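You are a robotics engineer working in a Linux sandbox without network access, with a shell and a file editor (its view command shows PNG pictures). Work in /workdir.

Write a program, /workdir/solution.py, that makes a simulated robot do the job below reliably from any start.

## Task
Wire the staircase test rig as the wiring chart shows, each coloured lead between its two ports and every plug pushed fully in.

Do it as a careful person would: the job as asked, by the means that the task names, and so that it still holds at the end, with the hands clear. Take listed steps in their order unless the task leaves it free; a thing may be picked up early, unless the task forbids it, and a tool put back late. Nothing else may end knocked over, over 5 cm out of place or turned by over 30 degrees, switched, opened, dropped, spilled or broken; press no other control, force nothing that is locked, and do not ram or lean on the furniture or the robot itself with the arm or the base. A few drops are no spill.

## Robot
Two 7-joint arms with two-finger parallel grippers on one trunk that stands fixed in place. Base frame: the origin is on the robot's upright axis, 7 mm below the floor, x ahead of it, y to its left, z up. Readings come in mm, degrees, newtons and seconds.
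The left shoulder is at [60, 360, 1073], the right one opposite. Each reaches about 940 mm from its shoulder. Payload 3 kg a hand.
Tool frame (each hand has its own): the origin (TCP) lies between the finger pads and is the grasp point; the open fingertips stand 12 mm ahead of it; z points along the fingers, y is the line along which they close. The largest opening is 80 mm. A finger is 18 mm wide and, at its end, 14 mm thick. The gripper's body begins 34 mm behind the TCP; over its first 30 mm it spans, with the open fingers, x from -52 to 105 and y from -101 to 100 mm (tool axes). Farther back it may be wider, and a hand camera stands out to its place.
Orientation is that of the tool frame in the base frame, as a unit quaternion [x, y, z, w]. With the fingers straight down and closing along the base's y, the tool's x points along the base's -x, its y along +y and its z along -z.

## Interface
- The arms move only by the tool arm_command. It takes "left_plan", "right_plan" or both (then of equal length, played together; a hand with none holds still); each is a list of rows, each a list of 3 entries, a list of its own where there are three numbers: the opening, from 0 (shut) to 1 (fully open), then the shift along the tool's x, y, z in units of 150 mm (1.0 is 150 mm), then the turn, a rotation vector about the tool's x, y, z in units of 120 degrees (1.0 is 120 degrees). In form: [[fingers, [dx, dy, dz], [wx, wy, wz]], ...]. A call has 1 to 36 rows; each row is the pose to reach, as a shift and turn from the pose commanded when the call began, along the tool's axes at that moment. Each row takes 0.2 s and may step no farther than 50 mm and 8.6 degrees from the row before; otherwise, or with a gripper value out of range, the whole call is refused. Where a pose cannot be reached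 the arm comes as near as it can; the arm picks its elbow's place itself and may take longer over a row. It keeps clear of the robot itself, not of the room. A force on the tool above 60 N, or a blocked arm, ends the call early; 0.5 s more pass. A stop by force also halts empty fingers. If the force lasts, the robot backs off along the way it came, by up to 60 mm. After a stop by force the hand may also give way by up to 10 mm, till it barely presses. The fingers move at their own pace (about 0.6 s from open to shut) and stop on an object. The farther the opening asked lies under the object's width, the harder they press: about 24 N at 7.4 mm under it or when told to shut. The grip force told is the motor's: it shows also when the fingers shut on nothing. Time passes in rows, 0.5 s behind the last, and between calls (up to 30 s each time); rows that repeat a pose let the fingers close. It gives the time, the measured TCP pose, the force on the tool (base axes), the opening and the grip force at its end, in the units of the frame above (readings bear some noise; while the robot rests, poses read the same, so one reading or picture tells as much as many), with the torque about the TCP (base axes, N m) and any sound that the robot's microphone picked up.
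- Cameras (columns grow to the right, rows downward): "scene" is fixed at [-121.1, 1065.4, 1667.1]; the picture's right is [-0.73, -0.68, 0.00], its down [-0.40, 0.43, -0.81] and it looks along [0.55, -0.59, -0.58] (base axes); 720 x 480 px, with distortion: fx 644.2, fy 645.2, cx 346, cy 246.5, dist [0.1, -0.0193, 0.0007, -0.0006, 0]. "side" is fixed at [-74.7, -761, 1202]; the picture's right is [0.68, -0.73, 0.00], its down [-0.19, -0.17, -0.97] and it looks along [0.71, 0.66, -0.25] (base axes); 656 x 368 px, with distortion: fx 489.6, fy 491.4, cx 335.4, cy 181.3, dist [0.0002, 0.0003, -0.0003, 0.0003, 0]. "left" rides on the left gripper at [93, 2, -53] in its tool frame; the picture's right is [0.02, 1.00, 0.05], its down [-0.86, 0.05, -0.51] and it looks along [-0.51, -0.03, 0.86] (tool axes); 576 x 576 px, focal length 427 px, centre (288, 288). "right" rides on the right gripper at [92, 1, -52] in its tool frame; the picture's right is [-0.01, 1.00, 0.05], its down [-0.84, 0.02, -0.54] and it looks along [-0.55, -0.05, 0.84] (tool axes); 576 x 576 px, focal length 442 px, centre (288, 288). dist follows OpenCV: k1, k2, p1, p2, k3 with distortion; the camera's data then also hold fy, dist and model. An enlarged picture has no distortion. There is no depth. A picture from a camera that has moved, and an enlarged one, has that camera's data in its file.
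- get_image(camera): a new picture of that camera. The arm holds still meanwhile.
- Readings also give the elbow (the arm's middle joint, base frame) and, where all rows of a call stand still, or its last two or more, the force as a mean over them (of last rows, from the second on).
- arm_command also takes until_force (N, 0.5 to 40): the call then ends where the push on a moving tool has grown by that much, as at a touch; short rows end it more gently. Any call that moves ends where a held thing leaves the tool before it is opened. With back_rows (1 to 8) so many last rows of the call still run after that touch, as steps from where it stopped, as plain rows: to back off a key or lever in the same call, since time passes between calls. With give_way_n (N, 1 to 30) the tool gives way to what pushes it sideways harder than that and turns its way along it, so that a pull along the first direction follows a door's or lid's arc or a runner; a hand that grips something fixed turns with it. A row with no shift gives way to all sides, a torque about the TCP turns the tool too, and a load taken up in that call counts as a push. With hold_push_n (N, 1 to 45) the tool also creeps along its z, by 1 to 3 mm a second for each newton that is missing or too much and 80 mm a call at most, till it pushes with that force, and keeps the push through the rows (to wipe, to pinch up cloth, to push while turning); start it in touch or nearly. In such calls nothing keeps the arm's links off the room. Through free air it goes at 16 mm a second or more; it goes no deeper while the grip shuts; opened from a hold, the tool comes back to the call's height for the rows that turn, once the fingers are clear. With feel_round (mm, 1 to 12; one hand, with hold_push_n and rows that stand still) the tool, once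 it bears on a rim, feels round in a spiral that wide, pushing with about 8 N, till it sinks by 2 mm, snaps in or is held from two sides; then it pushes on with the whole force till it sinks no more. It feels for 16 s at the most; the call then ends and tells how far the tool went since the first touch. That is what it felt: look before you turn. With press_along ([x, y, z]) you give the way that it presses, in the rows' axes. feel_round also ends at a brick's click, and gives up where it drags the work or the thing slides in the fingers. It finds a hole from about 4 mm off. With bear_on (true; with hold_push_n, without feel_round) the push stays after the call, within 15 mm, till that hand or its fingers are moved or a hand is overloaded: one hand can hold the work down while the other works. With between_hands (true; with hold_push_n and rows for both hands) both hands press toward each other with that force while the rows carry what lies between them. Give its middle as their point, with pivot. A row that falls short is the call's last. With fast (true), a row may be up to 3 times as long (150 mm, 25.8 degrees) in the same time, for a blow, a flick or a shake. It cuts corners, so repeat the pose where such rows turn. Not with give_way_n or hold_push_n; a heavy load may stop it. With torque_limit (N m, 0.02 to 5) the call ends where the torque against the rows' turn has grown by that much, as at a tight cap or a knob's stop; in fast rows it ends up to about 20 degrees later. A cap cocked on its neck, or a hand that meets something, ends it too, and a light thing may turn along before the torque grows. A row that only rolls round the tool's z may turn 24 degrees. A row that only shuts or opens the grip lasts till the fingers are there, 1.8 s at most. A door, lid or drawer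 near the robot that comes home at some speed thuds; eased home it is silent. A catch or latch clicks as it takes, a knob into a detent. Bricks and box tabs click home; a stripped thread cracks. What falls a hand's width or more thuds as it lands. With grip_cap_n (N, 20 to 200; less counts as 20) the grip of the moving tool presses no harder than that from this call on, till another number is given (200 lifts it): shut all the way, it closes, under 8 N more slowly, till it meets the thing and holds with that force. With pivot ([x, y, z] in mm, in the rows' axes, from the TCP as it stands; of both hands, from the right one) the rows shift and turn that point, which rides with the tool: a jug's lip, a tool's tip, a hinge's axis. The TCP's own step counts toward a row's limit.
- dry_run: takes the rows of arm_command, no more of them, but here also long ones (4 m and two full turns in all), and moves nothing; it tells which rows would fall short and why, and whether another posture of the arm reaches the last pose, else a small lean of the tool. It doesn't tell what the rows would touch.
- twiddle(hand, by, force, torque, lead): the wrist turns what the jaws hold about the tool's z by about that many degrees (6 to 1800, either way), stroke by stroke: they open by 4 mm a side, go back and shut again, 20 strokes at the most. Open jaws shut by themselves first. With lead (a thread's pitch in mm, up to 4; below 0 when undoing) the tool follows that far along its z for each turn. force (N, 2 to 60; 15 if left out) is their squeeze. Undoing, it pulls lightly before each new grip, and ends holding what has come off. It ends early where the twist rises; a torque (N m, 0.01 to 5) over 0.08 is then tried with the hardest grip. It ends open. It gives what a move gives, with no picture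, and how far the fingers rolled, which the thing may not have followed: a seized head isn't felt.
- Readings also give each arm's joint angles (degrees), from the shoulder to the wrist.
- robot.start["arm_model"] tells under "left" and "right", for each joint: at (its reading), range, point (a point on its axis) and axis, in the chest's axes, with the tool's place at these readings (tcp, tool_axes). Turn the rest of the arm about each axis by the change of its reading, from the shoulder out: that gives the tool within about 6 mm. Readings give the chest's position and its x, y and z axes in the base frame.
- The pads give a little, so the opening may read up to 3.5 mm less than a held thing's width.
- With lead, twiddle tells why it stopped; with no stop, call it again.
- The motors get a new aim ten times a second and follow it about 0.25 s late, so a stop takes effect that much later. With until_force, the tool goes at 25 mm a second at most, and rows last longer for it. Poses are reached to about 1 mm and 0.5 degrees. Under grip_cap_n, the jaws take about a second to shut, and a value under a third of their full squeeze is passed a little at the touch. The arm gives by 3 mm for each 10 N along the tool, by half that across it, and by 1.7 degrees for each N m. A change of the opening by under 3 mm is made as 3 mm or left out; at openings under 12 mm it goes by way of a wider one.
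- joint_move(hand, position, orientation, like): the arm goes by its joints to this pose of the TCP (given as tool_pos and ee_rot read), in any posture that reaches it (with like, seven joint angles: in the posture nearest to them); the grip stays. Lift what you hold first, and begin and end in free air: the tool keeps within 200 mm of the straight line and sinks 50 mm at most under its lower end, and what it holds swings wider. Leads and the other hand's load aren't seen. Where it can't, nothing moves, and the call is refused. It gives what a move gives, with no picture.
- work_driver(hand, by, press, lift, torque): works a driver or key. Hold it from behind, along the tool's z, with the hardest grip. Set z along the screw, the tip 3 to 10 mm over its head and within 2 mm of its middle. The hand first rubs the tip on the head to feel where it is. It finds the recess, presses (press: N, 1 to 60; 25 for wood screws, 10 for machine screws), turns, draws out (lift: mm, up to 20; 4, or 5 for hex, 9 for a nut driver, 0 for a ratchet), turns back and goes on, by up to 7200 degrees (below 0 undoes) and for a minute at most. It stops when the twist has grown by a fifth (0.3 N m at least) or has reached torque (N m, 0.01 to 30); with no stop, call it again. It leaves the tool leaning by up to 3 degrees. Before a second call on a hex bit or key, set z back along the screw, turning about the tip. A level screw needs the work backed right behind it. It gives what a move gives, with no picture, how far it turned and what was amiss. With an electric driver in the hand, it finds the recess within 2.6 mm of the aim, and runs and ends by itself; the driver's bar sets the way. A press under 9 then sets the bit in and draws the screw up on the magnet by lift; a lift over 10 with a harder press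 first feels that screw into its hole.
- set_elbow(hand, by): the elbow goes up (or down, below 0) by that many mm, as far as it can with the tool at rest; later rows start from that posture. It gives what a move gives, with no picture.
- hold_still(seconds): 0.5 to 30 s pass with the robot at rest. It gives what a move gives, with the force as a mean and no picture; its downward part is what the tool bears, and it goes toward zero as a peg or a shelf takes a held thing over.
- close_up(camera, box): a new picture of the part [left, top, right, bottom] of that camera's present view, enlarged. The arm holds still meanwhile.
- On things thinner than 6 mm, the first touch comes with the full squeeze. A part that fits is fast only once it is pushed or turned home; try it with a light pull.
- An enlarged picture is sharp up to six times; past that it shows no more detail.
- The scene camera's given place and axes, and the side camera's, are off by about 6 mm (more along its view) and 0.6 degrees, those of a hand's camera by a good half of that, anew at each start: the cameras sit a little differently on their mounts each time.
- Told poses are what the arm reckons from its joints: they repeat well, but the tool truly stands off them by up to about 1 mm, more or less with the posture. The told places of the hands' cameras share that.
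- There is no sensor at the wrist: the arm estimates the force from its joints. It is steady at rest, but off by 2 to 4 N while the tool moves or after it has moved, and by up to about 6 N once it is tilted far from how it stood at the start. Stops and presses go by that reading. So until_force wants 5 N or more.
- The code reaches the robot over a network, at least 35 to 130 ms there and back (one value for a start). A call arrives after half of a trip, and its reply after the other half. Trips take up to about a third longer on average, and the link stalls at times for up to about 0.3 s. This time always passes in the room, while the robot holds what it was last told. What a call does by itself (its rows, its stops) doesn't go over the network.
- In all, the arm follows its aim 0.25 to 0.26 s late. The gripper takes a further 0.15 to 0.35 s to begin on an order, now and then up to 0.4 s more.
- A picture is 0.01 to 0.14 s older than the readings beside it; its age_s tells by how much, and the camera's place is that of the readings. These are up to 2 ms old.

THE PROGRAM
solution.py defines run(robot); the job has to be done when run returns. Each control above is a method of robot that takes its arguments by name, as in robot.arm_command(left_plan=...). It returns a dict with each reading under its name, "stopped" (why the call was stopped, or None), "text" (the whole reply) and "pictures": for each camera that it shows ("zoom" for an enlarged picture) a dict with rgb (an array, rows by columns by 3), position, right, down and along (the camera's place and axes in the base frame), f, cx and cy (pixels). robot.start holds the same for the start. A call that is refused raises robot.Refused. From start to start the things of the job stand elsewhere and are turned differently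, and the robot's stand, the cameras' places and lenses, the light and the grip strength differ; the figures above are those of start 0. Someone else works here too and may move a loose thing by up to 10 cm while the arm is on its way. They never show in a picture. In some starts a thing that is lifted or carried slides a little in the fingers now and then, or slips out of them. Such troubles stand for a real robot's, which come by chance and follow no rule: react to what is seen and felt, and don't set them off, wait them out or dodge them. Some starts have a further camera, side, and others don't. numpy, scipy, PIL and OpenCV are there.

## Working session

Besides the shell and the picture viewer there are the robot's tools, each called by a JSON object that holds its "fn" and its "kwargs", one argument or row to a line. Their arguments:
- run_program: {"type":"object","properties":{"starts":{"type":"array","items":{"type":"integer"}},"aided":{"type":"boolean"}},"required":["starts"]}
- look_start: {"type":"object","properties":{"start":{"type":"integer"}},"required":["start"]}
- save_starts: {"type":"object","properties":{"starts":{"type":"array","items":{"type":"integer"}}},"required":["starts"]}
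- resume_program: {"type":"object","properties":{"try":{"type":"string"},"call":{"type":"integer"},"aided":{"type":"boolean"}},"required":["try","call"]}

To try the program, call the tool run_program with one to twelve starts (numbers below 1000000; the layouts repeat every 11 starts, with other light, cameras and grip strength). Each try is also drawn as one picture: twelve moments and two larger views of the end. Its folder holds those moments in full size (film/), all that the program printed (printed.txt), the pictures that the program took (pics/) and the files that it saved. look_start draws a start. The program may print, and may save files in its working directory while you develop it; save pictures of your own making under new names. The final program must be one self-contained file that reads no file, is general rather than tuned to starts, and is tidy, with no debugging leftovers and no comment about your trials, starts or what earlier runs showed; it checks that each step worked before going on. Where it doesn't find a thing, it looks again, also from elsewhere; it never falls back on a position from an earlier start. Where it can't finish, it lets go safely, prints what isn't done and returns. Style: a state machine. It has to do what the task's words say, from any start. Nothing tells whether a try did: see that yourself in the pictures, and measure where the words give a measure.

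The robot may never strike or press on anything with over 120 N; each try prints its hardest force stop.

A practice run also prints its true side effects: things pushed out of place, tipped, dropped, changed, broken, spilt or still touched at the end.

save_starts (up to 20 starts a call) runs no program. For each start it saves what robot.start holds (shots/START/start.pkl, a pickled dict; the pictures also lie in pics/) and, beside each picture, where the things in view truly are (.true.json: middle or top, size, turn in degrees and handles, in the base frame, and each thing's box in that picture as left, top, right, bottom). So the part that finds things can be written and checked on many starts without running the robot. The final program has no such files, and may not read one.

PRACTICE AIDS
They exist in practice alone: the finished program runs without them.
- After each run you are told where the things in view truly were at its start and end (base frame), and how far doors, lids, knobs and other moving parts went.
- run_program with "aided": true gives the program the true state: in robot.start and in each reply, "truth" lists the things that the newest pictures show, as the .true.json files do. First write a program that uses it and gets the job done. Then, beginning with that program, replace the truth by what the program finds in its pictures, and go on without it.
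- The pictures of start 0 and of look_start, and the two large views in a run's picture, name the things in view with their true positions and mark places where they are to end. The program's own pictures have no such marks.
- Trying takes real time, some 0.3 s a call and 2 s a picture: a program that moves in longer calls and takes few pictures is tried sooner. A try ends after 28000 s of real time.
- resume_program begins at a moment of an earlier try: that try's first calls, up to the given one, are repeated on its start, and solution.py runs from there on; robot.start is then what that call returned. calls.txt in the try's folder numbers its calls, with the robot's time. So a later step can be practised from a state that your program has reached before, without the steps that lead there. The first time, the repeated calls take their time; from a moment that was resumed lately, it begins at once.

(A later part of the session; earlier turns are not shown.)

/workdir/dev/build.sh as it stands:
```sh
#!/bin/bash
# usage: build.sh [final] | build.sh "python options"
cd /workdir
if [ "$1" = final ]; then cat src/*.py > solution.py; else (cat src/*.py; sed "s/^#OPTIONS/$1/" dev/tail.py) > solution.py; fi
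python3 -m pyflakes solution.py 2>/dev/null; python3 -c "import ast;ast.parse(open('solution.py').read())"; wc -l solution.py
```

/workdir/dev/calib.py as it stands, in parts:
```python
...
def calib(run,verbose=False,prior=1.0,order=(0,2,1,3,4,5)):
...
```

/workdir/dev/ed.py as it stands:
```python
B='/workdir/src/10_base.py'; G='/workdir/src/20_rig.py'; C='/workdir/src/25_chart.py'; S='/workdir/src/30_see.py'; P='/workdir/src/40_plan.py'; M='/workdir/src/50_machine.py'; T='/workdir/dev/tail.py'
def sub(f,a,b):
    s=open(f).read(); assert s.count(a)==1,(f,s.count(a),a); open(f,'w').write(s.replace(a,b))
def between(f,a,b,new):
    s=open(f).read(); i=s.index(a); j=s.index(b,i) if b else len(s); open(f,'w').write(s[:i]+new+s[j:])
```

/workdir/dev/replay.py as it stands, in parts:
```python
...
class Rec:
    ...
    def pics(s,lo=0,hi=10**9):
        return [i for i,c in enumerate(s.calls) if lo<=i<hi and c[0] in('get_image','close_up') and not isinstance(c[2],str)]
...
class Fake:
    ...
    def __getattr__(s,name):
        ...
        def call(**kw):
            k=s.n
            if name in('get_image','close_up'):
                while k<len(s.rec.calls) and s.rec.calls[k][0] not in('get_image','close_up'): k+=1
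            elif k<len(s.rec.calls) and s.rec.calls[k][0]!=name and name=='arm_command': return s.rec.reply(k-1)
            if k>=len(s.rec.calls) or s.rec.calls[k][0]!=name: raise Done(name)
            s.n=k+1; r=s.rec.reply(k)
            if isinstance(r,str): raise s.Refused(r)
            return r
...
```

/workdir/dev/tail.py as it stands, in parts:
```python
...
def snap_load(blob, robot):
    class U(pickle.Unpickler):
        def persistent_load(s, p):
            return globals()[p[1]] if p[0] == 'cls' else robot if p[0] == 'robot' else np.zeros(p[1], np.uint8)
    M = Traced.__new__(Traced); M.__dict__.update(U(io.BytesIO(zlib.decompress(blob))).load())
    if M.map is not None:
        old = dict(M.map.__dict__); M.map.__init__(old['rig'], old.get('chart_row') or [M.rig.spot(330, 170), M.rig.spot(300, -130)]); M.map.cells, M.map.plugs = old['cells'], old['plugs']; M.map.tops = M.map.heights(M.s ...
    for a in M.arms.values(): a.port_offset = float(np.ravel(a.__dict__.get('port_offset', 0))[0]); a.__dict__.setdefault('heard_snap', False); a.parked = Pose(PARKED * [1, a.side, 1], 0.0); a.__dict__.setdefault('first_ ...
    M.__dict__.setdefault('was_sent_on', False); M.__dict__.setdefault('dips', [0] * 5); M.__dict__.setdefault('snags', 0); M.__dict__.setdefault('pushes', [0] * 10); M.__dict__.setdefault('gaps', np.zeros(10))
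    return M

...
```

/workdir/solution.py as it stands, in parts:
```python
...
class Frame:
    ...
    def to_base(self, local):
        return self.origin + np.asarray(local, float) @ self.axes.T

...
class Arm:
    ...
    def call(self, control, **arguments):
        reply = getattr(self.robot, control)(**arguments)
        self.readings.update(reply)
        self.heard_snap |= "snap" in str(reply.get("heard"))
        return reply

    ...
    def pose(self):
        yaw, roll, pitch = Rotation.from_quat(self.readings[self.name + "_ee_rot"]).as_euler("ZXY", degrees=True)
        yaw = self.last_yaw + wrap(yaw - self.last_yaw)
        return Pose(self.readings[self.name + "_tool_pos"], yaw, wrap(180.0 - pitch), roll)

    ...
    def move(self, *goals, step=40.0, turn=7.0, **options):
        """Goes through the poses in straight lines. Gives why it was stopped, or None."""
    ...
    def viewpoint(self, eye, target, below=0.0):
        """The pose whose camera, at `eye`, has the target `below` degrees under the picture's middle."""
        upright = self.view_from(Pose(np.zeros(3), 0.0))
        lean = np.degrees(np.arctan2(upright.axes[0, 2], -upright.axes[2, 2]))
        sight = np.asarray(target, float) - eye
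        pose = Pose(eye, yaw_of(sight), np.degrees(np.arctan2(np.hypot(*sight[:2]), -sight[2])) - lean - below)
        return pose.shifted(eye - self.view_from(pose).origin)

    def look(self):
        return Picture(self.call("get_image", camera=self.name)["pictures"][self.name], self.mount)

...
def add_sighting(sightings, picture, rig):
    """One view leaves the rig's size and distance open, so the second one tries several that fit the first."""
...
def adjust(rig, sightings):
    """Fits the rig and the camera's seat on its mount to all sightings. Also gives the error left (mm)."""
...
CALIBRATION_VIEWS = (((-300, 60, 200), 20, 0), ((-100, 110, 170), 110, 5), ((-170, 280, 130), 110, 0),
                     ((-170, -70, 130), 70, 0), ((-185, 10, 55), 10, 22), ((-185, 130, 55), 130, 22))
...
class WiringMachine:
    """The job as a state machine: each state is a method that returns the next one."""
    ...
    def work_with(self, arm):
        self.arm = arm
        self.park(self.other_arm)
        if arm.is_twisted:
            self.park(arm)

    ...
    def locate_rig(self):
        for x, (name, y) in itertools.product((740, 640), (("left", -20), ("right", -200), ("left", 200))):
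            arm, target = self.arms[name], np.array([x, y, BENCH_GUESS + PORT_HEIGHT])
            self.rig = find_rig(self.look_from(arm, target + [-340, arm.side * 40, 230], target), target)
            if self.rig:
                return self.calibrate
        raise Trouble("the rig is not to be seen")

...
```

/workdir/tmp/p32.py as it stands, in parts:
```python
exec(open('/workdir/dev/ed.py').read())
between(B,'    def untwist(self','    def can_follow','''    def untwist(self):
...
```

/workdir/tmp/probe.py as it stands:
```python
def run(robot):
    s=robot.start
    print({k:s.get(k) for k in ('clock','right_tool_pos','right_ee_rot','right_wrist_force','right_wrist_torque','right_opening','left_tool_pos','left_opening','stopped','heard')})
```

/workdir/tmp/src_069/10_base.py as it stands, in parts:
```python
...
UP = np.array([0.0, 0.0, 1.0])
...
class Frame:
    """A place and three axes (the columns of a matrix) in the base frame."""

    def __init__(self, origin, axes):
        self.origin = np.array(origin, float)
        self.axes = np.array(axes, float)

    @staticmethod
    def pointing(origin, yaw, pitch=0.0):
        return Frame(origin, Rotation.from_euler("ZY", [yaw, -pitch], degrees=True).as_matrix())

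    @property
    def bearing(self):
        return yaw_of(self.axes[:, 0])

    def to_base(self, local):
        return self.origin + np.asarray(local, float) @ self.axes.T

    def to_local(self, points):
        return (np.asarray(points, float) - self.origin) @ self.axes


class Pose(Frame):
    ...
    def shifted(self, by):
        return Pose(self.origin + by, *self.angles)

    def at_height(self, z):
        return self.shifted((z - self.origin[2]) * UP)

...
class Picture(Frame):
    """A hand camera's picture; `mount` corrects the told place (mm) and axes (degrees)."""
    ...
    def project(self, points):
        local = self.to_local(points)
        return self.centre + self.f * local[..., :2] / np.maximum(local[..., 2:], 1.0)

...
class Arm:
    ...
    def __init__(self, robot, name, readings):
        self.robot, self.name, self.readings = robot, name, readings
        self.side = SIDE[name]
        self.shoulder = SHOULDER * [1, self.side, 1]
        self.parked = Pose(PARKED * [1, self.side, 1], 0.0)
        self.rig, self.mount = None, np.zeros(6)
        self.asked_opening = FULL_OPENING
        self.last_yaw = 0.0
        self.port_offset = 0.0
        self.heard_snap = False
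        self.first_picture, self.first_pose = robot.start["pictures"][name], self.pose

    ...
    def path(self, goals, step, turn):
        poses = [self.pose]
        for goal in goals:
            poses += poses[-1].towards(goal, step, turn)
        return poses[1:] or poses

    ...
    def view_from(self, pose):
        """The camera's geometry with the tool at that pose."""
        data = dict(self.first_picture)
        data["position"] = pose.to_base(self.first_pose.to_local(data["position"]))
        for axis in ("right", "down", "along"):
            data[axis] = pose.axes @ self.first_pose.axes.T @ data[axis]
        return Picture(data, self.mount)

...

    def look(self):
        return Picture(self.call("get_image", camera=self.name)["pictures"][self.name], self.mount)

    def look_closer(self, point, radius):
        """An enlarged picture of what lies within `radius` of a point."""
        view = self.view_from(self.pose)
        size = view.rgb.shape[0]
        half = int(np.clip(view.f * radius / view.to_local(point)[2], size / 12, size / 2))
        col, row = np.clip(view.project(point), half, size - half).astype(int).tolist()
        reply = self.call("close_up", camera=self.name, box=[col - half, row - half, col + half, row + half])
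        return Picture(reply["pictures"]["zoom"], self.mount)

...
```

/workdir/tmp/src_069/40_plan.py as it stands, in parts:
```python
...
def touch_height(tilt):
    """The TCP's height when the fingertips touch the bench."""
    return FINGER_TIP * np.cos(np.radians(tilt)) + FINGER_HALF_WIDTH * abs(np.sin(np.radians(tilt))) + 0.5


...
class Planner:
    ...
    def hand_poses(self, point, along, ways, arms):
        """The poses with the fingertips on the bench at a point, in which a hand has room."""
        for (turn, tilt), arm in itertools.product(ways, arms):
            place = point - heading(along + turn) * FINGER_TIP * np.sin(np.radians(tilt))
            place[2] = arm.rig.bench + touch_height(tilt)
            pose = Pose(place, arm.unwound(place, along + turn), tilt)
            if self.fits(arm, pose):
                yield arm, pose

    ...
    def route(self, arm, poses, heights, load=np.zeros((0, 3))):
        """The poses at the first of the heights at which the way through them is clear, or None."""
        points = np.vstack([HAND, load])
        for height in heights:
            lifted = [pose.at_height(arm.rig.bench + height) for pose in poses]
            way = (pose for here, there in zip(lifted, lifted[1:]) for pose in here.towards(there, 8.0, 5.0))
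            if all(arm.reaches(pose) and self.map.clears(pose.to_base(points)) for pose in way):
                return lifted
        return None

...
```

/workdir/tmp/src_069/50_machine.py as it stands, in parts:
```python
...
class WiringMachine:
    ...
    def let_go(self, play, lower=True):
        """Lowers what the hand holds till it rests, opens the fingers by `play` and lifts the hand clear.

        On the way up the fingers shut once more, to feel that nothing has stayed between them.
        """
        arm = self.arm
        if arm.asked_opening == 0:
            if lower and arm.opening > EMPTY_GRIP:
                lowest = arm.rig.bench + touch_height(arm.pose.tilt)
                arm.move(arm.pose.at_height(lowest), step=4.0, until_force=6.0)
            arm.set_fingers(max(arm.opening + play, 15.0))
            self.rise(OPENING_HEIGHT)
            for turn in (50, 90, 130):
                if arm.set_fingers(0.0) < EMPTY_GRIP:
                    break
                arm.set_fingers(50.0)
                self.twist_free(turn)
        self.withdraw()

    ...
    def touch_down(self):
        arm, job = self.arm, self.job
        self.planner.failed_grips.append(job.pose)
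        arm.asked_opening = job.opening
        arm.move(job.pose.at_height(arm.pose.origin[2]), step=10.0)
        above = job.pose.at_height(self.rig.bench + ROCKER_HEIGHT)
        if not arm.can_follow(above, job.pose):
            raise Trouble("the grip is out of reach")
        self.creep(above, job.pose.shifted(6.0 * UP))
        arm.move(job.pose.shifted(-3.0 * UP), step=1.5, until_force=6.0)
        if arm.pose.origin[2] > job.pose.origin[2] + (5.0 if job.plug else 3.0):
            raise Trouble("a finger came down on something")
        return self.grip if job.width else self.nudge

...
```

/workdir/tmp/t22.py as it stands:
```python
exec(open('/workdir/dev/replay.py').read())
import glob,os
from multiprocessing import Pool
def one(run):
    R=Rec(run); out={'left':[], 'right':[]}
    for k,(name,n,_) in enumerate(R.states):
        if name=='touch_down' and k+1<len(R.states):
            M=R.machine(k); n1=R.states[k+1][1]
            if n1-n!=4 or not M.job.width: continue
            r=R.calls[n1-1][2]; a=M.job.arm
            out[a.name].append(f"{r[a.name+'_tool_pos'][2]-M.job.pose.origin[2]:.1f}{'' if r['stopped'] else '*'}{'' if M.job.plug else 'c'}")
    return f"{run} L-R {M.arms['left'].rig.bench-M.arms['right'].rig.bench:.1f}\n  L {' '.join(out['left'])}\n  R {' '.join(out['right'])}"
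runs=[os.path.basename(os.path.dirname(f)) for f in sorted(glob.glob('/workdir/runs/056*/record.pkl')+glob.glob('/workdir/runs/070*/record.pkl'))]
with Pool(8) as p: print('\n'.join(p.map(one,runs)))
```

```bash
cd /workdir && ls runs/*/record.pkl | cut -d/ -f2 | cut -d_ -f1 | uniq -c | tr '\n' ' '; python3 tmp/t22.py
```

```text
      4 009       6 010       6 011       8 012      12 013       6 014       1 018       1 023      12 024       1 025       1 026       1 027       1 028      12 029       1 030       1 031       1 032       1 033       1 034       1 035      12 036      12 037       2 039       1 049       2 051       1 052       1 053       1 054       1 055      12 056       1 058       1 059       1 060       1 061       1 062       1 063       1 064       1 065       1 066       1 067       1 068       1 070 056_start114 L-R -1.1
  L 1.2 1.4 1.0 1.3 1.1c 1.2 1.1
  R 0.3 0.3 0.2c 0.3 0.2 0.1c 0.0 0.0
056_start115 L-R -0.2
  L 1.7c 1.6 1.8 1.7c 1.3 1.5c 1.5 1.9
  R 0.6 0.4 0.6 0.5* 0.4 0.7c 0.6 0.7
056_start116 L-R 1.2
  L -0.6 -0.8* -0.3c -0.8* -0.6 -0.7 -0.5 -0.7*
  R 0.7c 0.3 0.3 0.8c 0.8 0.7
056_start117 L-R 0.2
  L -0.3 -0.3* -0.2* -0.2* -0.2
  R -0.4* -0.7*c -0.5* -0.3* -0.4* -0.4*c -0.5 -0.4
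056_start118 L-R 0.6
  L 0.3 0.1 -0.1*c -0.1c -0.3 -0.2 0.1*c 0.1 0.0
  R -0.0 -0.1* -0.1 0.2c -0.0 -0.0
056_start119 L-R -0.0
  L 0.5*c 0.2 0.7 0.5c 0.4 0.5 0.6c 0.3 0.7
  R 1.0 0.9 0.9c 1.0 0.8 1.0c 1.1 0.9*
056_start120 L-R 0.9
  L 0.2 -0.0 0.2* 0.2 0.2*c -0.1 0.2
  R 0.5 0.5 0.3c 0.4c 0.5 0.5
056_start121 L-R 0.1
  L 0.3 0.3 0.3c -0.5 -0.4 -0.5*c -0.3* -0.1
  R 0.1 -0.0* 0.4c -0.0 -0.2
056_start122 L-R 0.3
  L 0.1 0.1* 0.2c -0.0 0.3 0.4c 0.2 0.2
  R 0.6 0.6 0.2c 0.4 0.4 0.7c 0.6 0.4
056_start123 L-R -2.4
  L 1.8 2.0c 2.0c 2.0 1.8 2.0c 1.8 1.9
  R -1.7* -1.7* -1.4*c -1.2c -1.7* -1.1* -1.1*c -1.4* -0.5
056_start124 L-R -0.3
  L 0.8 1.1 0.8c 1.0 0.9 1.1c 1.0c 0.8* 1.0
  R 0.8c 0.8 0.7 0.8c 0.8 0.7
056_start125 L-R -0.5
  L -0.7 -0.8c -0.6*c -0.9c -0.5c -0.7*c -1.2c -0.8* -0.7c -0.8c -0.7 -0.4*c -0.5*
  R 0.1c -0.1 -0.1* 0.0 -0.1 0.1c 0.3c -0.3 0.2 0.2 0.3 0.4*
070_start500010 L-R 1.8
  L -1.2*c -1.2* -1.0* -1.0*c -1.0* -0.9c -1.1* -1.0
  R 1.6 1.6 1.6 1.4 1.4
```

```bash
cd /workdir && cat > tmp/t41.py <<'EOF'
exec(open('/workdir/dev/calib.py').read())
from multiprocessing import Pool
def one(run):
    try: out=calib(run,False,order=range(6))
    except Exception as e: return []
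    rows=[]
    for h,(rig,mount,err,S) in out.items():
        v=[]
        for data,nums,px in S:
            p=Picture(data,mount); mm=p.to_local(rig.ports[nums])[:,2:]/p.f
            e=(p.project(rig.ports[nums])-px)*mm
            v.append((data.get('age_s'),float(np.sqrt(np.mean(e**2))),len(nums)))
        rows.append((run,h,round(rig.bench,1),round(rig.scale,3),round(err,2),v))
    return rows
runs=[os.path.basename(f) for f in sorted(glob.glob('/workdir/runs/056*')+glob.glob('/workdir/runs/069*')+glob.glob('/workdir/runs/070*'))]
with Pool(8) as p: A=sum(p.map(one,runs),[])
for a in A: print(a[0][4:],a[1][0],*a[2:5],' '.join(f"{x[0]}:{x[1]:.2f}/{x[2]}" for x in a[5]))
EOF
python3 tmp/t41.py; cat runs/069_start500010/pics/$(ls runs/069_start500010/pics | grep left.json | sed -n 4p)
```

```text
start114 l 735.3 1.007 0.15 0.038:0.06/10 0.035:0.17/5 0.04:0.19/8 0.036:0.09/7 0.037:0.27/3 0.026:0.10/3
start114 r 736.4 1.008 0.12 0.045:0.07/10 0.049:0.11/6 0.042:0.08/8 0.041:0.09/7 0.026:0.14/4 0.039:0.32/2
start115 r 734.3 1.021 0.23 0.118:0.16/10 0.091:0.26/5 0.108:0.13/10 0.116:0.18/6 0.113:0.63/2 0.12:0.24/3
start115 l 734.0 1.014 0.32 0.121:0.38/9 0.095:0.15/5 0.099:0.22/10 0.106:0.32/6 0.113:0.39/5 0.096:0.42/4
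start116 l 731.2 0.979 0.11 0.049:0.08/10 0.031:0.12/5 0.041:0.08/10 0.044:0.12/7 0.037:0.03/3 0.051:0.20/3
start116 r 730.0 0.977 0.08 0.033:0.06/10 0.025:0.11/5 0.055:0.06/10 0.026:0.06/7 0.042:0.10/3 0.028:0.16/4
start117 l 734.4 1.032 0.29 0.088:0.16/10 0.096:0.42/6 0.106:0.26/10 0.113:0.37/7 0.108:0.19/4 0.096:0.32/2
start117 r 734.3 1.037 0.2 0.086:0.12/10 0.087:0.41/6 0.091:0.10/10 0.101:0.10/7 0.082:0.12/4 0.091:0.24/4
start118 l 733.5 0.972 0.17 0.012:0.19/10 0.034:0.21/5 0.039:0.14/10 0.034:0.10/6 0.031:0.22/3 0.026:0.21/3
start118 r 732.9 0.972 0.08 0.041:0.08/10 0.028:0.10/5 0.031:0.06/10 0.045:0.08/7 0.026:0.05/3 0.041:0.12/4
start119 l 734.4 0.998 0.11 0.02:0.09/10 0.016:0.07/5 0.038:0.10/10 0.031:0.15/6 0.047:0.16/5 0.03:0.08/4
start119 r 734.4 0.997 0.15 0.043:0.11/10 0.043:0.14/5 0.025:0.14/10 0.041:0.20/7 0.014:0.13/3 0.027:0.19/2
start120 l 736.3 1.013 0.22 0.095:0.24/10 0.093:0.15/5 0.081:0.24/10 0.076:0.20/7 0.077:0.17/4 0.081:0.23/4
start120 r 735.4 1.012 0.34 0.083:0.18/10 0.074:0.62/5 0.069:0.20/10 0.074:0.22/6 0.075:0.46/4 0.068:0.44/3
start121 l 747.1 1.015 0.14 0.021:0.14/10 0.033:0.12/5 0.024:0.10/10 0.033:0.13/7 0.031:0.23/4 0.021:0.16/4
start121 r 747.0 1.016 0.1 0.019:0.08/10 0.033:0.14/6 0.015:0.09/10 0.025:0.12/7 0.02:0.11/3 0.015:0.06/3
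start122 l 744.2 1.011 0.09 0.045:0.07/10 0.045:0.09/5 0.038:0.07/10 0.038:0.07/6 0.046:0.13/3 0.048:0.14/3
start122 r 743.9 1.008 0.08 0.04:0.09/10 0.022:0.09/5 0.019:0.05/10 0.038:0.06/7 0.03:0.10/3 0.018:0.13/2
start123 l 737.5 1.016 0.21 0.1:0.12/10 0.083:0.15/5 0.108:0.15/10 0.09:0.24/6 0.109:0.10/3 0.082:0.62/2
start123 r 740.0 1.018 0.46 0.088:0.63/9 0.111:0.26/5 0.11:0.39/10 0.092:0.53/6 0.09:0.33/3 0.097:0.19/2
start124 l 738.6 0.993 0.08 0.029:0.08/10 0.018:0.09/6 0.024:0.06/10 0.035:0.05/7 0.027:0.06/4 0.031:0.17/4
start124 r 738.9 0.994 0.11 0.039:0.09/10 0.031:0.12/6 0.025:0.05/10 0.022:0.10/7 0.038:0.13/3 0.048:0.25/3
start125 l 736.3 1.011 0.35 0.113:0.19/10 0.129:0.56/6 0.132:0.29/10 0.116:0.18/7 0.115:0.36/3 0.114:0.62/3
start125 r 736.8 1.006 0.19 0.117:0.19/10 0.135:0.13/5 0.134:0.15/10 0.111:0.18/6 0.128:0.15/3 0.107:0.33/4
start500000 l 730.1 0.976 0.1 0.042:0.07/10 0.03:0.09/5 0.042:0.05/10 0.025:0.13/6 0.045:0.21/3 0.03:0.12/3
start500000 r 731.5 0.977 0.32 0.035:0.30/10 0.029:0.14/5 0.038:0.24/10 0.02:0.50/7 0.024:0.30/4 0.029:0.28/4
start500001 l 734.2 1.035 0.13 0.025:0.10/10 0.027:0.17/6 0.015:0.08/10 0.036:0.08/7 0.024:0.18/2 0.047:0.24/3
start500001 r 733.8 1.031 0.13 0.02:0.11/10 0.045:0.18/6 0.048:0.09/10 0.019:0.10/7 0.036:0.09/4 0.029:0.21/4
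start500002 l 732.8 0.972 0.12 0.043:0.05/10 0.032:0.15/5 0.025:0.05/10 0.043:0.09/6 0.032:0.15/3 0.033:0.29/3
start500002 r 733.2 0.972 0.13 0.016:0.12/10 0.021:0.23/5 0.027:0.10/10 0.045:0.12/7 0.044:0.14/3 0.031:0.05/3
start500003 l 733.6 1.0 0.23 0.122:0.30/10 0.108:0.20/6 0.108:0.23/10 0.12:0.19/7 0.115:0.18/4 0.127:0.21/4
start500003 r 735.2 0.998 0.43 0.115:0.25/10 0.14:0.62/6 0.121:0.45/10 0.141:0.55/7 0.108:0.32/4 0.127:0.20/4
start500004 l 736.2 1.01 0.1 0.025:0.09/10 0.039:0.14/5 0.031:0.08/10 0.028:0.09/7 0.043:0.15/3 0.023:0.09/3
start500004 r 735.9 1.01 0.21 0.014:0.13/10 0.014:0.22/5 0.038:0.12/10 0.029:0.22/7 0.02:0.15/3 0.042:0.49/3
start500005 l 747.8 1.02 0.24 0.046:0.30/9 0.018:0.11/5 0.039:0.20/10 0.044:0.34/6 0.021:0.19/4 0.03:0.14/3
start500005 r 746.1 1.014 0.21 0.036:0.12/10 0.026:0.29/6 0.024:0.17/10 0.025:0.23/7 0.015:0.22/4 0.041:0.24/4
start500006 l 744.0 1.01 0.08 0.017:0.06/10 0.024:0.05/5 0.041:0.07/10 0.02:0.08/7 0.026:0.19/3 0.028:0.07/3
start500006 r 743.7 1.01 0.13 0.043:0.09/10 0.015:0.13/5 0.023:0.08/10 0.036:0.07/6 0.045:0.16/3 0.042:0.31/3
start500007 l 741.6 1.009 0.54 0.127:0.20/10 0.111:0.78/5 0.13:0.35/10 0.122:0.45/7 0.13:0.89/3 0.131:0.96/3
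start500007 r 737.4 1.013 0.41 0.123:0.27/10 0.115:0.87/6 0.123:0.21/10 0.125:0.36/7 0.11:0.26/4 0.131:0.21/4
start500008 l 738.9 0.993 0.16 0.042:0.12/10 0.051:0.07/6 0.052:0.16/10 0.035:0.18/7 0.034:0.11/3 0.046:0.32/3
start500008 r 739.8 0.993 0.07 0.051:0.05/10 0.055:0.09/5 0.026:0.03/10 0.035:0.06/7 0.047:0.15/2 0.032:0.10/3
start500009 l 735.5 1.008 0.11 0.04:0.09/10 0.05:0.09/5 0.045:0.09/10 0.045:0.09/6 0.041:0.12/3 0.042:0.25/3
start500009 r 736.9 1.011 0.17 0.045:0.19/9 0.04:0.25/5 0.041:0.09/10 0.05:0.20/6 0.049:0.06/3 0.052:0.19/4
start500010 r 735.0 1.027 0.35 0.12:0.24/10 0.13:0.14/6 0.134:0.13/10 0.125:0.37/7 0.121:0.74/5 0.108:0.41/5
start500010 l 731.5 1.018 0.29 0.128:0.08/10 0.125:0.68/5 0.115:0.09/10 0.109:0.11/7 0.113:0.33/3 0.126:0.32/3
start623456 l 734.3 0.997 0.2 0.085:0.11/10 0.082:0.27/5 0.082:0.17/10 0.097:0.23/7 0.092:0.23/4 0.078:0.27/2
start623456 r 735.7 1.0 0.42 0.09:0.25/10 0.099:0.91/5 0.102:0.32/10 0.085:0.42/7 0.104:0.30/6 0.1:0.14/5
start500010 r 734.3 1.021 0.31 0.123:0.18/10 0.124:0.31/6 0.124:0.14/10 0.108:0.13/7 0.125:0.58/4 0.132:0.52/5
start500010 l 736.2 1.02 0.37 0.135:0.29/10 0.109:0.43/5 0.129:0.35/10 0.12:0.38/7 0.123:0.36/3 0.133:0.45/4
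{"position": [601.1, -87.4, 935.9], "right": [0.1801, 0.9834, -0.023], "down": [0.8896, -0.153, 0.4305], "along": [0.4199, -0.0979, -0.9023], "f": 467.7, "cx": 288.0, "cy": 288.0, "age_s": 0.125}
```

```bash
cd /workdir && cat > tmp/t42.py <<'EOF'
exec(open('/workdir/dev/replay.py').read())
import sys
for run in sys.argv[1:]:
    R=Rec(run); out=[]
    for i in R.pics():
        if R.calls[i-1][0]!='arm_command': continue
        a,b=R.calls[i-1][2],R.calls[i][2]; h=[k for k in R.calls[i-1][1] if k.endswith('_plan')][0][:-5]
        if h+'_tool_pos' not in b:
            print(list(b), list(a)); break
        d=np.subtract(b[h+'_tool_pos'],a[h+'_tool_pos']); r=np.degrees((Rotation.from_quat(b[h+'_ee_rot'])*Rotation.from_quat(a[h+'_ee_rot']).inv()).magnitude())
        out.append((i,R.calls[i][0][0],round(b['clock']-a['clock'],1),round(float(np.linalg.norm(d)),1),round(r,2)))
    print(run,out[:24]); print([o for o in out if o[1]=='c'])
EOF
python3 tmp/t42.py 070_start500010 056_start122
```

```text
['stopped', 'text', 'taken', 'truth', 'pictures'] ['stopped', 'text', 'clock', 'left_tool_pos', 'left_ee_rot', 'left_wrist_force', 'left_wrist_torque', 'left_opening', 'left_gripper_force', 'left_joint angles', 'left_elbow', 'right_tool_pos', 'right_ee_rot', 'right_wrist_force', 'right_wrist_torque', 'right_opening', 'right_gripper_force', 'right_joint angles', 'right_elbow', "left joints allow a turn about the tool's z of", 'chest position', 'chest axes', 'truth', 'pictures']
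070_start500010 []
[]
['stopped', 'text', 'taken', 'pictures'] ['stopped', 'text', 'clock', 'left_tool_pos', 'left_ee_rot', 'left_wrist_force', 'left_wrist_torque', 'left_opening', 'left_gripper_force', 'left_joint angles', 'left_elbow', 'right_tool_pos', 'right_ee_rot', 'right_wrist_force', 'right_wrist_torque', 'right_opening', 'right_gripper_force', 'right_joint angles', 'right_elbow', "left joints allow a turn about the tool's z of", 'chest position', 'chest axes', 'pictures']
056_start122 []
[]
```

```bash
cd /workdir && cat src/*.py > solution.py && cat >> solution.py <<'EOF'

def run(robot):
    np.set_printoptions(precision=2,suppress=True,linewidth=200)
    M=WiringMachine(robot); M.locate_rig(); rig0=M.rig
    for arm in (M.arm,M.other_arm):
        M.work_with(arm); mirror=np.array([1,arm.side,1]); S=[[],[],[]]; rigs=[rig0]*3; mounts=[np.zeros(6)]*3; errs=[0]*3
        for eye,aim,below in CALIBRATION_VIEWS:
            rig=rigs[2]
            arm.move(arm.viewpoint(rig.to_base(eye*mirror),rig.to_base([0,aim,0]*mirror),below))
            pics=[];poses=[]
            for k in range(3):
                if k: arm.call('hold_still',seconds=0.5)
                poses.append(np.r_[arm.pose.origin,arm.pose.angles]); pics.append(arm.look())
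            for k in range(3):
                add_sighting(S[k],Picture(pics[k].data,mounts[k]),rigs[k]); rigs[k],mounts[k],errs[k]=adjust(rigs[k],S[k])
            px=[dict(zip(s[-1][1],s[-1][2])) for s in S]; common=set(px[0])&set(px[1])&set(px[2])
            print(arm.name[0],'pose',poses[0]-poses[2],poses[1]-poses[2],'cam',pics[0].origin-pics[2].origin,'px',*[np.mean([px[k][n]-px[2][n] for n in common],axis=0) for k in (0,1)])
        for k in range(3): print(k,rigs[k].origin,round(rigs[k].yaw,2),round(rigs[k].scale,3),mounts[k],round(errs[k],2),'bench',round(rigs[k].bench,1))
        rig0=rigs[2]
EOF
```

```text
(no output)
```

{"fn": "run_program", "kwargs": {
  "starts": [500010],
  "aided": true
}}

```text
start 500010: the program ran to its end; ended at 79 s after 80 calls; force stops 0; side effects: none; picture: runs/077_start500010/film.png
truly, at the start (base frame, mm): brown test lead middle [742.0, 97.0, 738.0]; brown plug middle [854.0, 102.0, 742.0], turned -99.0 degrees; brown plug middle [848.0, 58.0, 742.0], turned -99.0 degrees; black test lead middle [741.0, 212.0, 738.0]; black plug middle [849.0, 259.0, 742.0], turned -74.0 degrees; black plug middle [837.0, 238.0, 742.0], turned -61.0 degrees; yellow test lead middle [799.0, 156.0, 738.0]; yellow plug middle [909.0, 168.0, 742.0], turned -91.0 degrees; yellow plug middle [905.0, 124.0, 742.0], turned -100.0 degrees; red test lead middle [780.0, -454.0, 739.0]; red plug middle [890.0, -451.0, 742.0], turned -130.0 degrees; red plug middle [861.0, -485.0, 742.0], turned -130.0 degrees; blue test lead middle [547.0, -678.0, 738.0]; blue plug middle [644.0, -621.0, 742.0], turned -71.0 degrees; blue plug middle [658.0, -663.0, 742.0], turned -71.0 degrees; left test rig rocker middle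 [760.0, -64.0, 815.0], turned to -6.0 degrees (shut -6.0, open 6.0)
truly, at the end (base frame, mm): brown test lead middle [742.0, 97.0, 738.0]; brown plug middle [854.0, 102.0, 742.0], turned -99.0 degrees; brown plug middle [848.0, 58.0, 742.0], turned -99.0 degrees; black test lead middle [741.0, 212.0, 738.0]; black plug middle [849.0, 259.0, 742.0], turned -74.0 degrees; black plug middle [837.0, 238.0, 742.0], turned -61.0 degrees; yellow test lead middle [799.0, 156.0, 738.0]; yellow plug middle [909.0, 168.0, 742.0], turned -91.0 degrees; yellow plug middle [905.0, 124.0, 742.0], turned -100.0 degrees; red test lead middle [780.0, -454.0, 739.0]; red plug middle [890.0, -451.0, 742.0], turned -130.0 degrees; red plug middle [861.0, -485.0, 742.0], turned -130.0 degrees; blue test lead middle [547.0, -678.0, 738.0]; blue plug middle [644.0, -621.0, 742.0], turned -71.0 degrees; blue plug middle [658.0, -663.0, 742.0], turned -71.0 degrees; left test rig rocker middle [760.0, -64.0, 815.0], turned to -6.0 degrees (shut -6.0, open 6.0)
truly, parts that move: left test rig rocker turns from -6 (shut) to 6 (open) degrees: -6 at the start, -6 to -6 on the way, -6 at the end; right test rig rocker turns from -6 (shut) to 6 (open) degrees: -6 at the start, -6 to -6 on the way, -6 at the end
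r pose [-0.1  -0.4  -0.1  -0.11 -0.    0.03] [ 0.   0.  -0.1  0.   0.   0. ] cam [-0.1 -0.1 -0.1] px [ 0.92 -0.16] [-0.    0.02]
r pose [ 0.2   0.3   0.6   0.12 -0.23 -0.01] [0. 0. 0. 0. 0. 0.] cam [ 0.5 -0.1  0.7] px [0.18 1.25] [ 0.04 -0.06]
r pose [ 0.1   0.2   0.2  -0.07  0.04  0.13] [0.   0.   0.   0.03 0.03 0.1 ] cam [-0.4 -0.6  0.1] px [ 0.1  -0.42] [ 0.   -0.02]
r pose [-0.1  -0.3   0.3  -0.27  0.05 -0.04] [0. 0. 0. 0. 0. 0.] cam [0.3 0.3 0. ] px [ 2.72 -1.15] [0.02 0.06]
r pose [ 0.2 -0.2  0.   0.   0.   0. ] [0. 0. 0. 0. 0. 0.] cam [ 0.  -0.1  0. ] px [ 0.06 -0.27] [0.04 0.09]
r pose [0.  0.1 0.1 0.  0.  0. ] [0. 0. 0. 0. 0. 0.] cam [0.  0.  0.1] px [0.6  0.02] [0.01 0.14]
0 [ 692.51 -212.11  762.12] -8.88 1.021 [ 2.79 -1.65 -0.14  0.12 -0.02  0.6 ] 0.3 bench 732.5
1 [ 690.91 -212.12  763.95] -8.72 1.021 [ 2.36 -1.56 -2.45  0.03  0.1   0.57] 0.25 bench 734.3
2 [ 690.84 -212.19  763.77] -8.71 1.021 [ 2.26 -1.66 -2.36  0.04  0.11  0.56] 0.25 bench 734.2
l pose [ 0.1 -0.1  0.1  0.   0.   0. ] [0.1 0.  0.1 0.  0.  0. ] cam [0.1 0.  0. ] px [ 0.09 -0.14] [-0.01 -0.04]
l pose [0. 0. 0. 0. 0. 0.] [0. 0. 0. 0. 0. 0.] cam [ 0.  -0.1  0. ] px [-0.04  0.02] [-0.05  0.03]
l pose [-0.1  0.1 -0.1  0.   0.   0. ] [0.  0.  0.1 0.  0.  0. ] cam [ 0.  -0.1 -0.1] px [0.09 0.23] [-0.02 -0.05]
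l pose [0.2  0.   0.4  0.27 0.04 0.04] [0. 0. 0. 0. 0. 0.] cam [0.6 0.  0.1] px [-1.54 -0.63] [ 0.02 -0.01]
l pose [-0.1  -0.2   0.   -0.11 -0.    0.02] [0. 0. 0. 0. 0. 0.] cam [-0.1  0.   0.1] px [1.8  1.34] [0.04 0.02]
l pose [-0.5  -0.3   0.2  -0.03  0.14 -0.1 ] [ 0.   0.2 -0.2  0.   0.   0. ] cam [-0.4  0.1  0.1] px [ 1.36 -0.65] [0.03 0.06]
0 [ 689.8  -211.68  765.13] -8.31 1.018 [ 0.76  2.71 -2.83  0.15  0.25  0.37] 0.17 bench 735.6
1 [ 689.59 -211.9   764.67] -8.36 1.02 [ 0.94  2.51 -3.05  0.18  0.18  0.39] 0.08 bench 735.1
2 [ 689.66 -211.91  764.7 ] -8.33 1.02 [ 0.87  2.46 -3.04  0.16  0.2   0.37] 0.08 bench 735.1
```

```bash
cd /workdir && cat > tmp/p40.py <<'EOF'
exec(open('/workdir/dev/ed.py').read())
sub(B,'''        self.rig, self.mount = None, np.zeros(6)
''','''        self.rig, self.mount = None, np.zeros(6)
        self.felt_heights = []
''')
sub(B,'''    @property
    def opening(self):''','''    @property
    def bench(self):
        """The bench's height: the lowest that the fingertips have felt, and until then what the camera found."""
        return min(self.felt_heights, default=self.rig.bench)

    @property
    def opening(self):''')
sub(B,'''    def look(self):
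        return''','''    def settle(self):
        """A picture is a little older than its camera's data, so the arms come to rest before one is taken."""
        self.call("hold_still", seconds=0.5)

    def look(self):
        self.settle()
        return''')
sub(B,'''of a point."""
        view = self.view_from(self.pose)''','''of a point."""
        self.settle()
        view = self.view_from(self.pose)''')
sub(P,'place[2] = arm.rig.bench + touch_height(tilt)','place[2] = arm.bench + touch_height(tilt)')
sub(P,'pose.at_height(arm.rig.bench + height)','pose.at_height(arm.bench + height)')
sub(M,'lowest = arm.rig.bench + touch_height','lowest = arm.bench + touch_height')
sub(M,'''        arm.move(job.pose.shifted(-3.0 * UP), step=1.5, until_force=6.0)
''','''        arm.move(job.pose.shifted(-3.0 * UP), step=1.5, until_force=6.0)
        if job.width:
            arm.felt_heights.append(arm.pose.origin[2] - touch_height(job.pose.tilt))
''')
sub(T,"a.__dict__.setdefault('heard_snap', False);","a.__dict__.setdefault('heard_snap', False); a.__dict__.setdefault('felt_heights', []);")
EOF
python3 tmp/p40.py && dev/build.sh final && python3 dev/lint.py; grep -n 'readings\["stopped"\]\|readings\[' src/*.py; sed -n 175,330p src/40_plan.py
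```

```text
1736 solution.py
unused []
undefined ['trouble']
long []
src/10_base.py:209:        return self.readings[self.name + "_opening"]
src/10_base.py:217:        return np.array(self.readings[self.name + "_wrist_force"])
src/10_base.py:222:        _, _, upper_arm, _, forearm, _, _ = self.readings[self.name + "_joint angles"]
src/10_base.py:227:        yaw, roll, pitch = Rotation.from_quat(self.readings[self.name + "_ee_rot"]).as_euler("ZXY", degrees=True)
src/10_base.py:229:        return Pose(self.readings[self.name + "_tool_pos"], yaw, wrap(180.0 - pitch), roll)
src/50_machine.py:93:            if arm.readings["stopped"] or not arm.is_twisted:

    def ease(self, plug, arms, room):
        """From 0 to 1: how surely one of the hands could take a plug that came to lie about there."""
        free = np.clip((room[self.map.index(middle_of(plug))] - 18) / 30, 0, 1)
        if not (free and self.has_room(plug, arms)):
            return 0.0
        variants = [Frame.pointing(plug.to_base([ahead, aside, 0]), plug.bearing + turn)
                    for ahead, aside, turn in ((25, 0, 0), (5, 20, 20), (5, -20, -20))]
        return free * (1 + sum(self.has_room(variant, arms) for variant in variants)) / 4

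    def places_for(self, colour, plug, port, anchor):
        """Where a plug could be laid so as to be taken for its port, as (worth, the plug there).

        A plug that is let go swings into line with its cord, so each place comes with the turn that the cord favours.
        """
        mate = anchor or next((other for other in self.map.plugs[colour] if other is not plug), plug)
        bend = (boot_of(plug) + boot_of(mate) - LEG * (plug.axes[:, 0] + mate.axes[:, 0])) / 2
        bend_side = anchor.to_base([-BODY - BOOT - LEG, 0, 0]) if anchor else bend
        mate_line = mate.to_base(box(range(-100, 16, 10), [0], [0]))
        room, arms, places = self.map.room_for(colour), self.arms_for(port), []
        for x, y in box(range(-160, 101, 20), range(-560, 561, 20)):
            boot = self.rig.spot(x, y, HALF_BODY)
            span = apart(boot, boot_of(mate))
            if span < 55 or apart(boot, plug.origin) > 480 or anchor and span > 1.75 * LEG:
                continue
            splay = np.degrees(np.arccos(min(span / LEG / 2, 1)))
            yaw = min(yaw_of(boot - boot_of(mate)) + np.array([splay, -splay]),
                      key=lambda yaw: apart(boot - LEG * heading(yaw), bend_side))
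            laid, new_bend = plug_with_boot_at(boot, yaw), boot - LEG * heading(yaw)
            if self.rig.distance(new_bend) < 20 or np.linalg.norm(mate_line - middle_of(laid), axis=1).min() < 50:
                continue
            ease = self.ease(laid, arms, room)
            if ease:
                effort = (apart(boot, boot_of(plug)) + apart(new_bend, bend)) / CORD_LENGTH
                places.append((3 * ease - 2 * self.rig.faces(boot) - effort, laid))
        return sorted(places, key=lambda place: -place[0])[:60]

    def shift(self, colour, plug, port, anchor):
        """A job that lays one plug elsewhere, holding it or the stiff piece of cord behind it; or None."""
        cord = self.map.trace(colour, plug, 80.0)
        holds = [(0, self.plug_grips(colour, plug, WAYS_TO_MOVE, self.nearest_first(plug.origin)))]
        holds += [(k, self.cord_grips(colour, cord, k)) for k in range(3, len(cord) - 2, 2)]
        jobs = [(k, job) for k, grips in holds for job in itertools.islice(grips, 4)][:16]
        places, options = self.places_for(colour, plug, port, anchor) if jobs else [], []
        for (k, job), (worth, laid) in itertools.product(jobs, places):
            turn = wrap(laid.bearing - plug.bearing)
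            goal = Pose(laid.to_base(plug.to_local(job.pose.origin)), job.pose.yaw + turn, job.pose.tilt)
            if apart(laid.origin, plug.origin) > 25 + 2 * k:
                options.append((worth - 0.05 * k - 0.003 * abs(turn) - 0.005 * abs(job.pose.tilt), job, goal))
        return self.best_move(colour, options)

    def nudge(self, colour, plug, ways):
        """A job that slides a plug aside under the shut fingers, away from what lies against it; or None."""
        for side in (1, -1):
            away = side * plug.axes[:, 1]
            lane = middle_of(plug) + np.outer([-NUDGE / 2, 20, NUDGE, NUDGE + 15], away)
            crowded, *ahead = self.map.room[self.map.index(lane)]
            leaves_rig = self.rig.distance(lane[-1]) > self.rig.distance(lane[0]) + NUDGE
            nudged = Frame(plug.origin + NUDGE * away, plug.axes)
            if crowded > 9 or min(ahead) < 9 or not (leaves_rig or self.has_room(nudged, self.arms)):
                continue
            point = middle_of(plug) + (FINGER_THICKNESS - 4.5) * away
            for arm, pose in self.hand_poses(point, plug.bearing, ways, self.nearest_first(point)):
                job = Job(colour, arm, pose.shifted(2 * HALF_BODY * UP), 0.0, plug)
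                job.opening, job.route = 0.0, [job.pose.shifted(NUDGE * away)]
                if self.fits(arm, job.route[0]) and not self.has_failed(job.pose):
                    return job
        return None

    def haul(self, colour, plug, anchor):
        """A job that draws the loose end of a plugged-in lead out into the open, as far as its cord allows; or None."""
        length, room, options = CORD_LENGTH * self.rig.scale, self.map.room_for(colour), []
        cord = self.map.trace(colour, plug, length - 90)
        for k in range(4, len(cord) - 2, 2):
            grips = itertools.islice(self.cord_grips(colour, cord, k), 1)
            for job, way in itertools.product(grips, range(100, 261, 16)):
                target = boot_of(anchor) + 0.88 * (length - 4 * k) * heading(self.rig.yaw + way)
                goal = job.pose.shifted((target - job.pose.origin) * [1, 1, 0])
                gain = self.rig.distance(middle_of(towed(plug, cord[k], target))) - self.rig.distance(middle_of(plug))
                clear = min(room[self.map.index(target)], 60)
                if gain > 10 and clear > 15:
                    uncrowded = min(self.finger_room(job.pose, 20.0), 7.0) / 3
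                    options.append((min(gain, 75) / 25 + clear / 30 + uncrowded - self.rig.faces(target), job, goal))
        return self.best_move(colour, options)

    def tow_grips(self, colour):
        """The best few grips to tow a loose lead by, as (flaw, grip). It is best held squarely in its bend."""
        middle, grips = CORD_LENGTH * self.rig.scale / 2, []
        ends = np.mean([boot_of(plug) for plug in self.map.plugs[colour]], axis=0)
        for plug in self.map.plugs[colour]:
            cord = self.map.trace(colour, plug, middle + 24)
            for k in range(4, len(cord) - 2):
                for job in itertools.islice(self.cord_grips(colour, cord, k), 1):
                    slant = abs(heading(job.pose.yaw) @ heading(yaw_of(ends - cord[k])))
                    flaw = abs(4 * k - middle) / 60 + 1.5 * slant
                    grips.append((flaw + abs(job.opening - 17.6) / 30 + abs(job.pose.tilt) / 200, job))
        return sorted(grips, key=lambda grip: grip[0])[:9:3]

    def tow(self, colour, port):
        """A job that draws a loose lead by its cord till its plugs are easy to take, or None."""
        plugs, rig = self.map.plugs[colour], self.rig
        ends = np.mean([boot_of(plug) for plug in plugs], axis=0)
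        room, between_leads = self.map.room_for(colour), self.map.room_for(colour, leads_only=True)
        spots, options = box(range(-225, 50, 30), range(-630, 631, 30)), []
        for (flaw, job), (x, y) in itertools.product(self.tow_grips(colour), spots):
            point = job.pose.origin
            target = rig.spot(x, y, point[2] - rig.bench)
            pull = apart(ends, target) - apart(ends, point)
            swing = wrap(yaw_of(ends - target) - yaw_of(ends - point))
            bend = target - (LEG - apart(ends, point)) * heading(yaw_of(ends - target))
            if pull < 30 or abs(swing) > 80 or apart(point, target) > 340 or rig.to_local(bend)[0] < -240:
                continue
            moved = [towed(plug, point, target) for plug in plugs]
            trails = np.array([np.linspace(boot_of(plug), target, 40) for plug in plugs])
            if np.any(rig.distance(trails) < np.minimum(rig.distance(trails[:, :1]), 30) - 5):
                continue
            first = max(self.ease(plug, self.arms_for(port), room) for plug in moved)
            if not first:
                continue
            lie = np.linspace(target, np.mean([plug.origin for plug in moved], axis=0), 20)
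            spacing = abs((boot_of(plugs[0]) - boot_of(plugs[-1])) @ heading(yaw_of(ends - target) + 90))
            worth = (2 * first + min(self.ease(plug, self.arms, room) for plug in moved)
                     + min(between_leads[self.map.index(lie)].min(), 45) / 30
                     + min(abs(rig.to_local(lie)[:, 1]).min(), 400) / 150
                     - max(36 - spacing, 0) * np.exp(-pull / 120) / 12 * (len(plugs) - 1))
            effort = (flaw + apart(point, target) / 400 + abs(swing) / 100
                      + 2 * np.mean(between_leads[self.map.index(trails)] < 8))
            options.append((worth - effort, job, Pose(target, job.pose.yaw + swing, job.pose.tilt)))
        return self.best_move(colour, options)
```

```bash
cd /workdir && cat > tmp/p41.py <<'EOF'
exec(open('/workdir/dev/ed.py').read())
sub(B,'''"""The bench's height: the lowest that the fingertips have felt, and until then what the camera found."""
        return min(self.felt_heights, default=self.rig.bench)''','''"""The bench's height: the lowest that the fingertips felt. The camera's figure yields 1 mm to each touch."""
        return min([self.rig.bench + len(self.felt_heights), *self.felt_heights])''')
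EOF
python3 tmp/p41.py && dev/build.sh final && python3 dev/lint.py
for s in 14302 300001 61 119 64005 241117 38 42 79 500010 500007 500003; do d=$(ls -d runs/*_start$s | head -1); f=$(ls $d/pics/*left.json | sed -n 3p); echo $s $(grep -o '"age_s": [0-9.]*' $f); done; dev/build.sh "DEV_CLOCK=2600; DEV_TROUBLES=10"; cat dev/log.sh
```

```text
1736 solution.py
unused []
undefined ['trouble']
long []
14302 "age_s": 0.047
300001 "age_s": 0.033
61 "age_s": 0.033
119 "age_s": 0.02
64005 "age_s": 0.019
241117 "age_s": 0.094
38 "age_s": 0.019
42 "age_s": 0.042
79 "age_s": 0.02
500010 "age_s": 0.128
500007 "age_s": 0.127
500003 "age_s": 0.122
1819 solution.py
#!/bin/bash
# compact log
for d in "$@"; do echo "== $d"; grep -v '^ *$' runs/$d/printed.txt | grep -v -e '\] choose' -e '\] check_seat' -e '\] grip' -e '\] survey' -e '\] carry' -e '\] calibrate' -e '\] locate' | sed 's/  */ /g' | cut -c1-230 | tr '\n' ' ' | sed 's/\(\[[0-9]* [0-9]*s\] approach\)/\n\1/g'; echo; done
```

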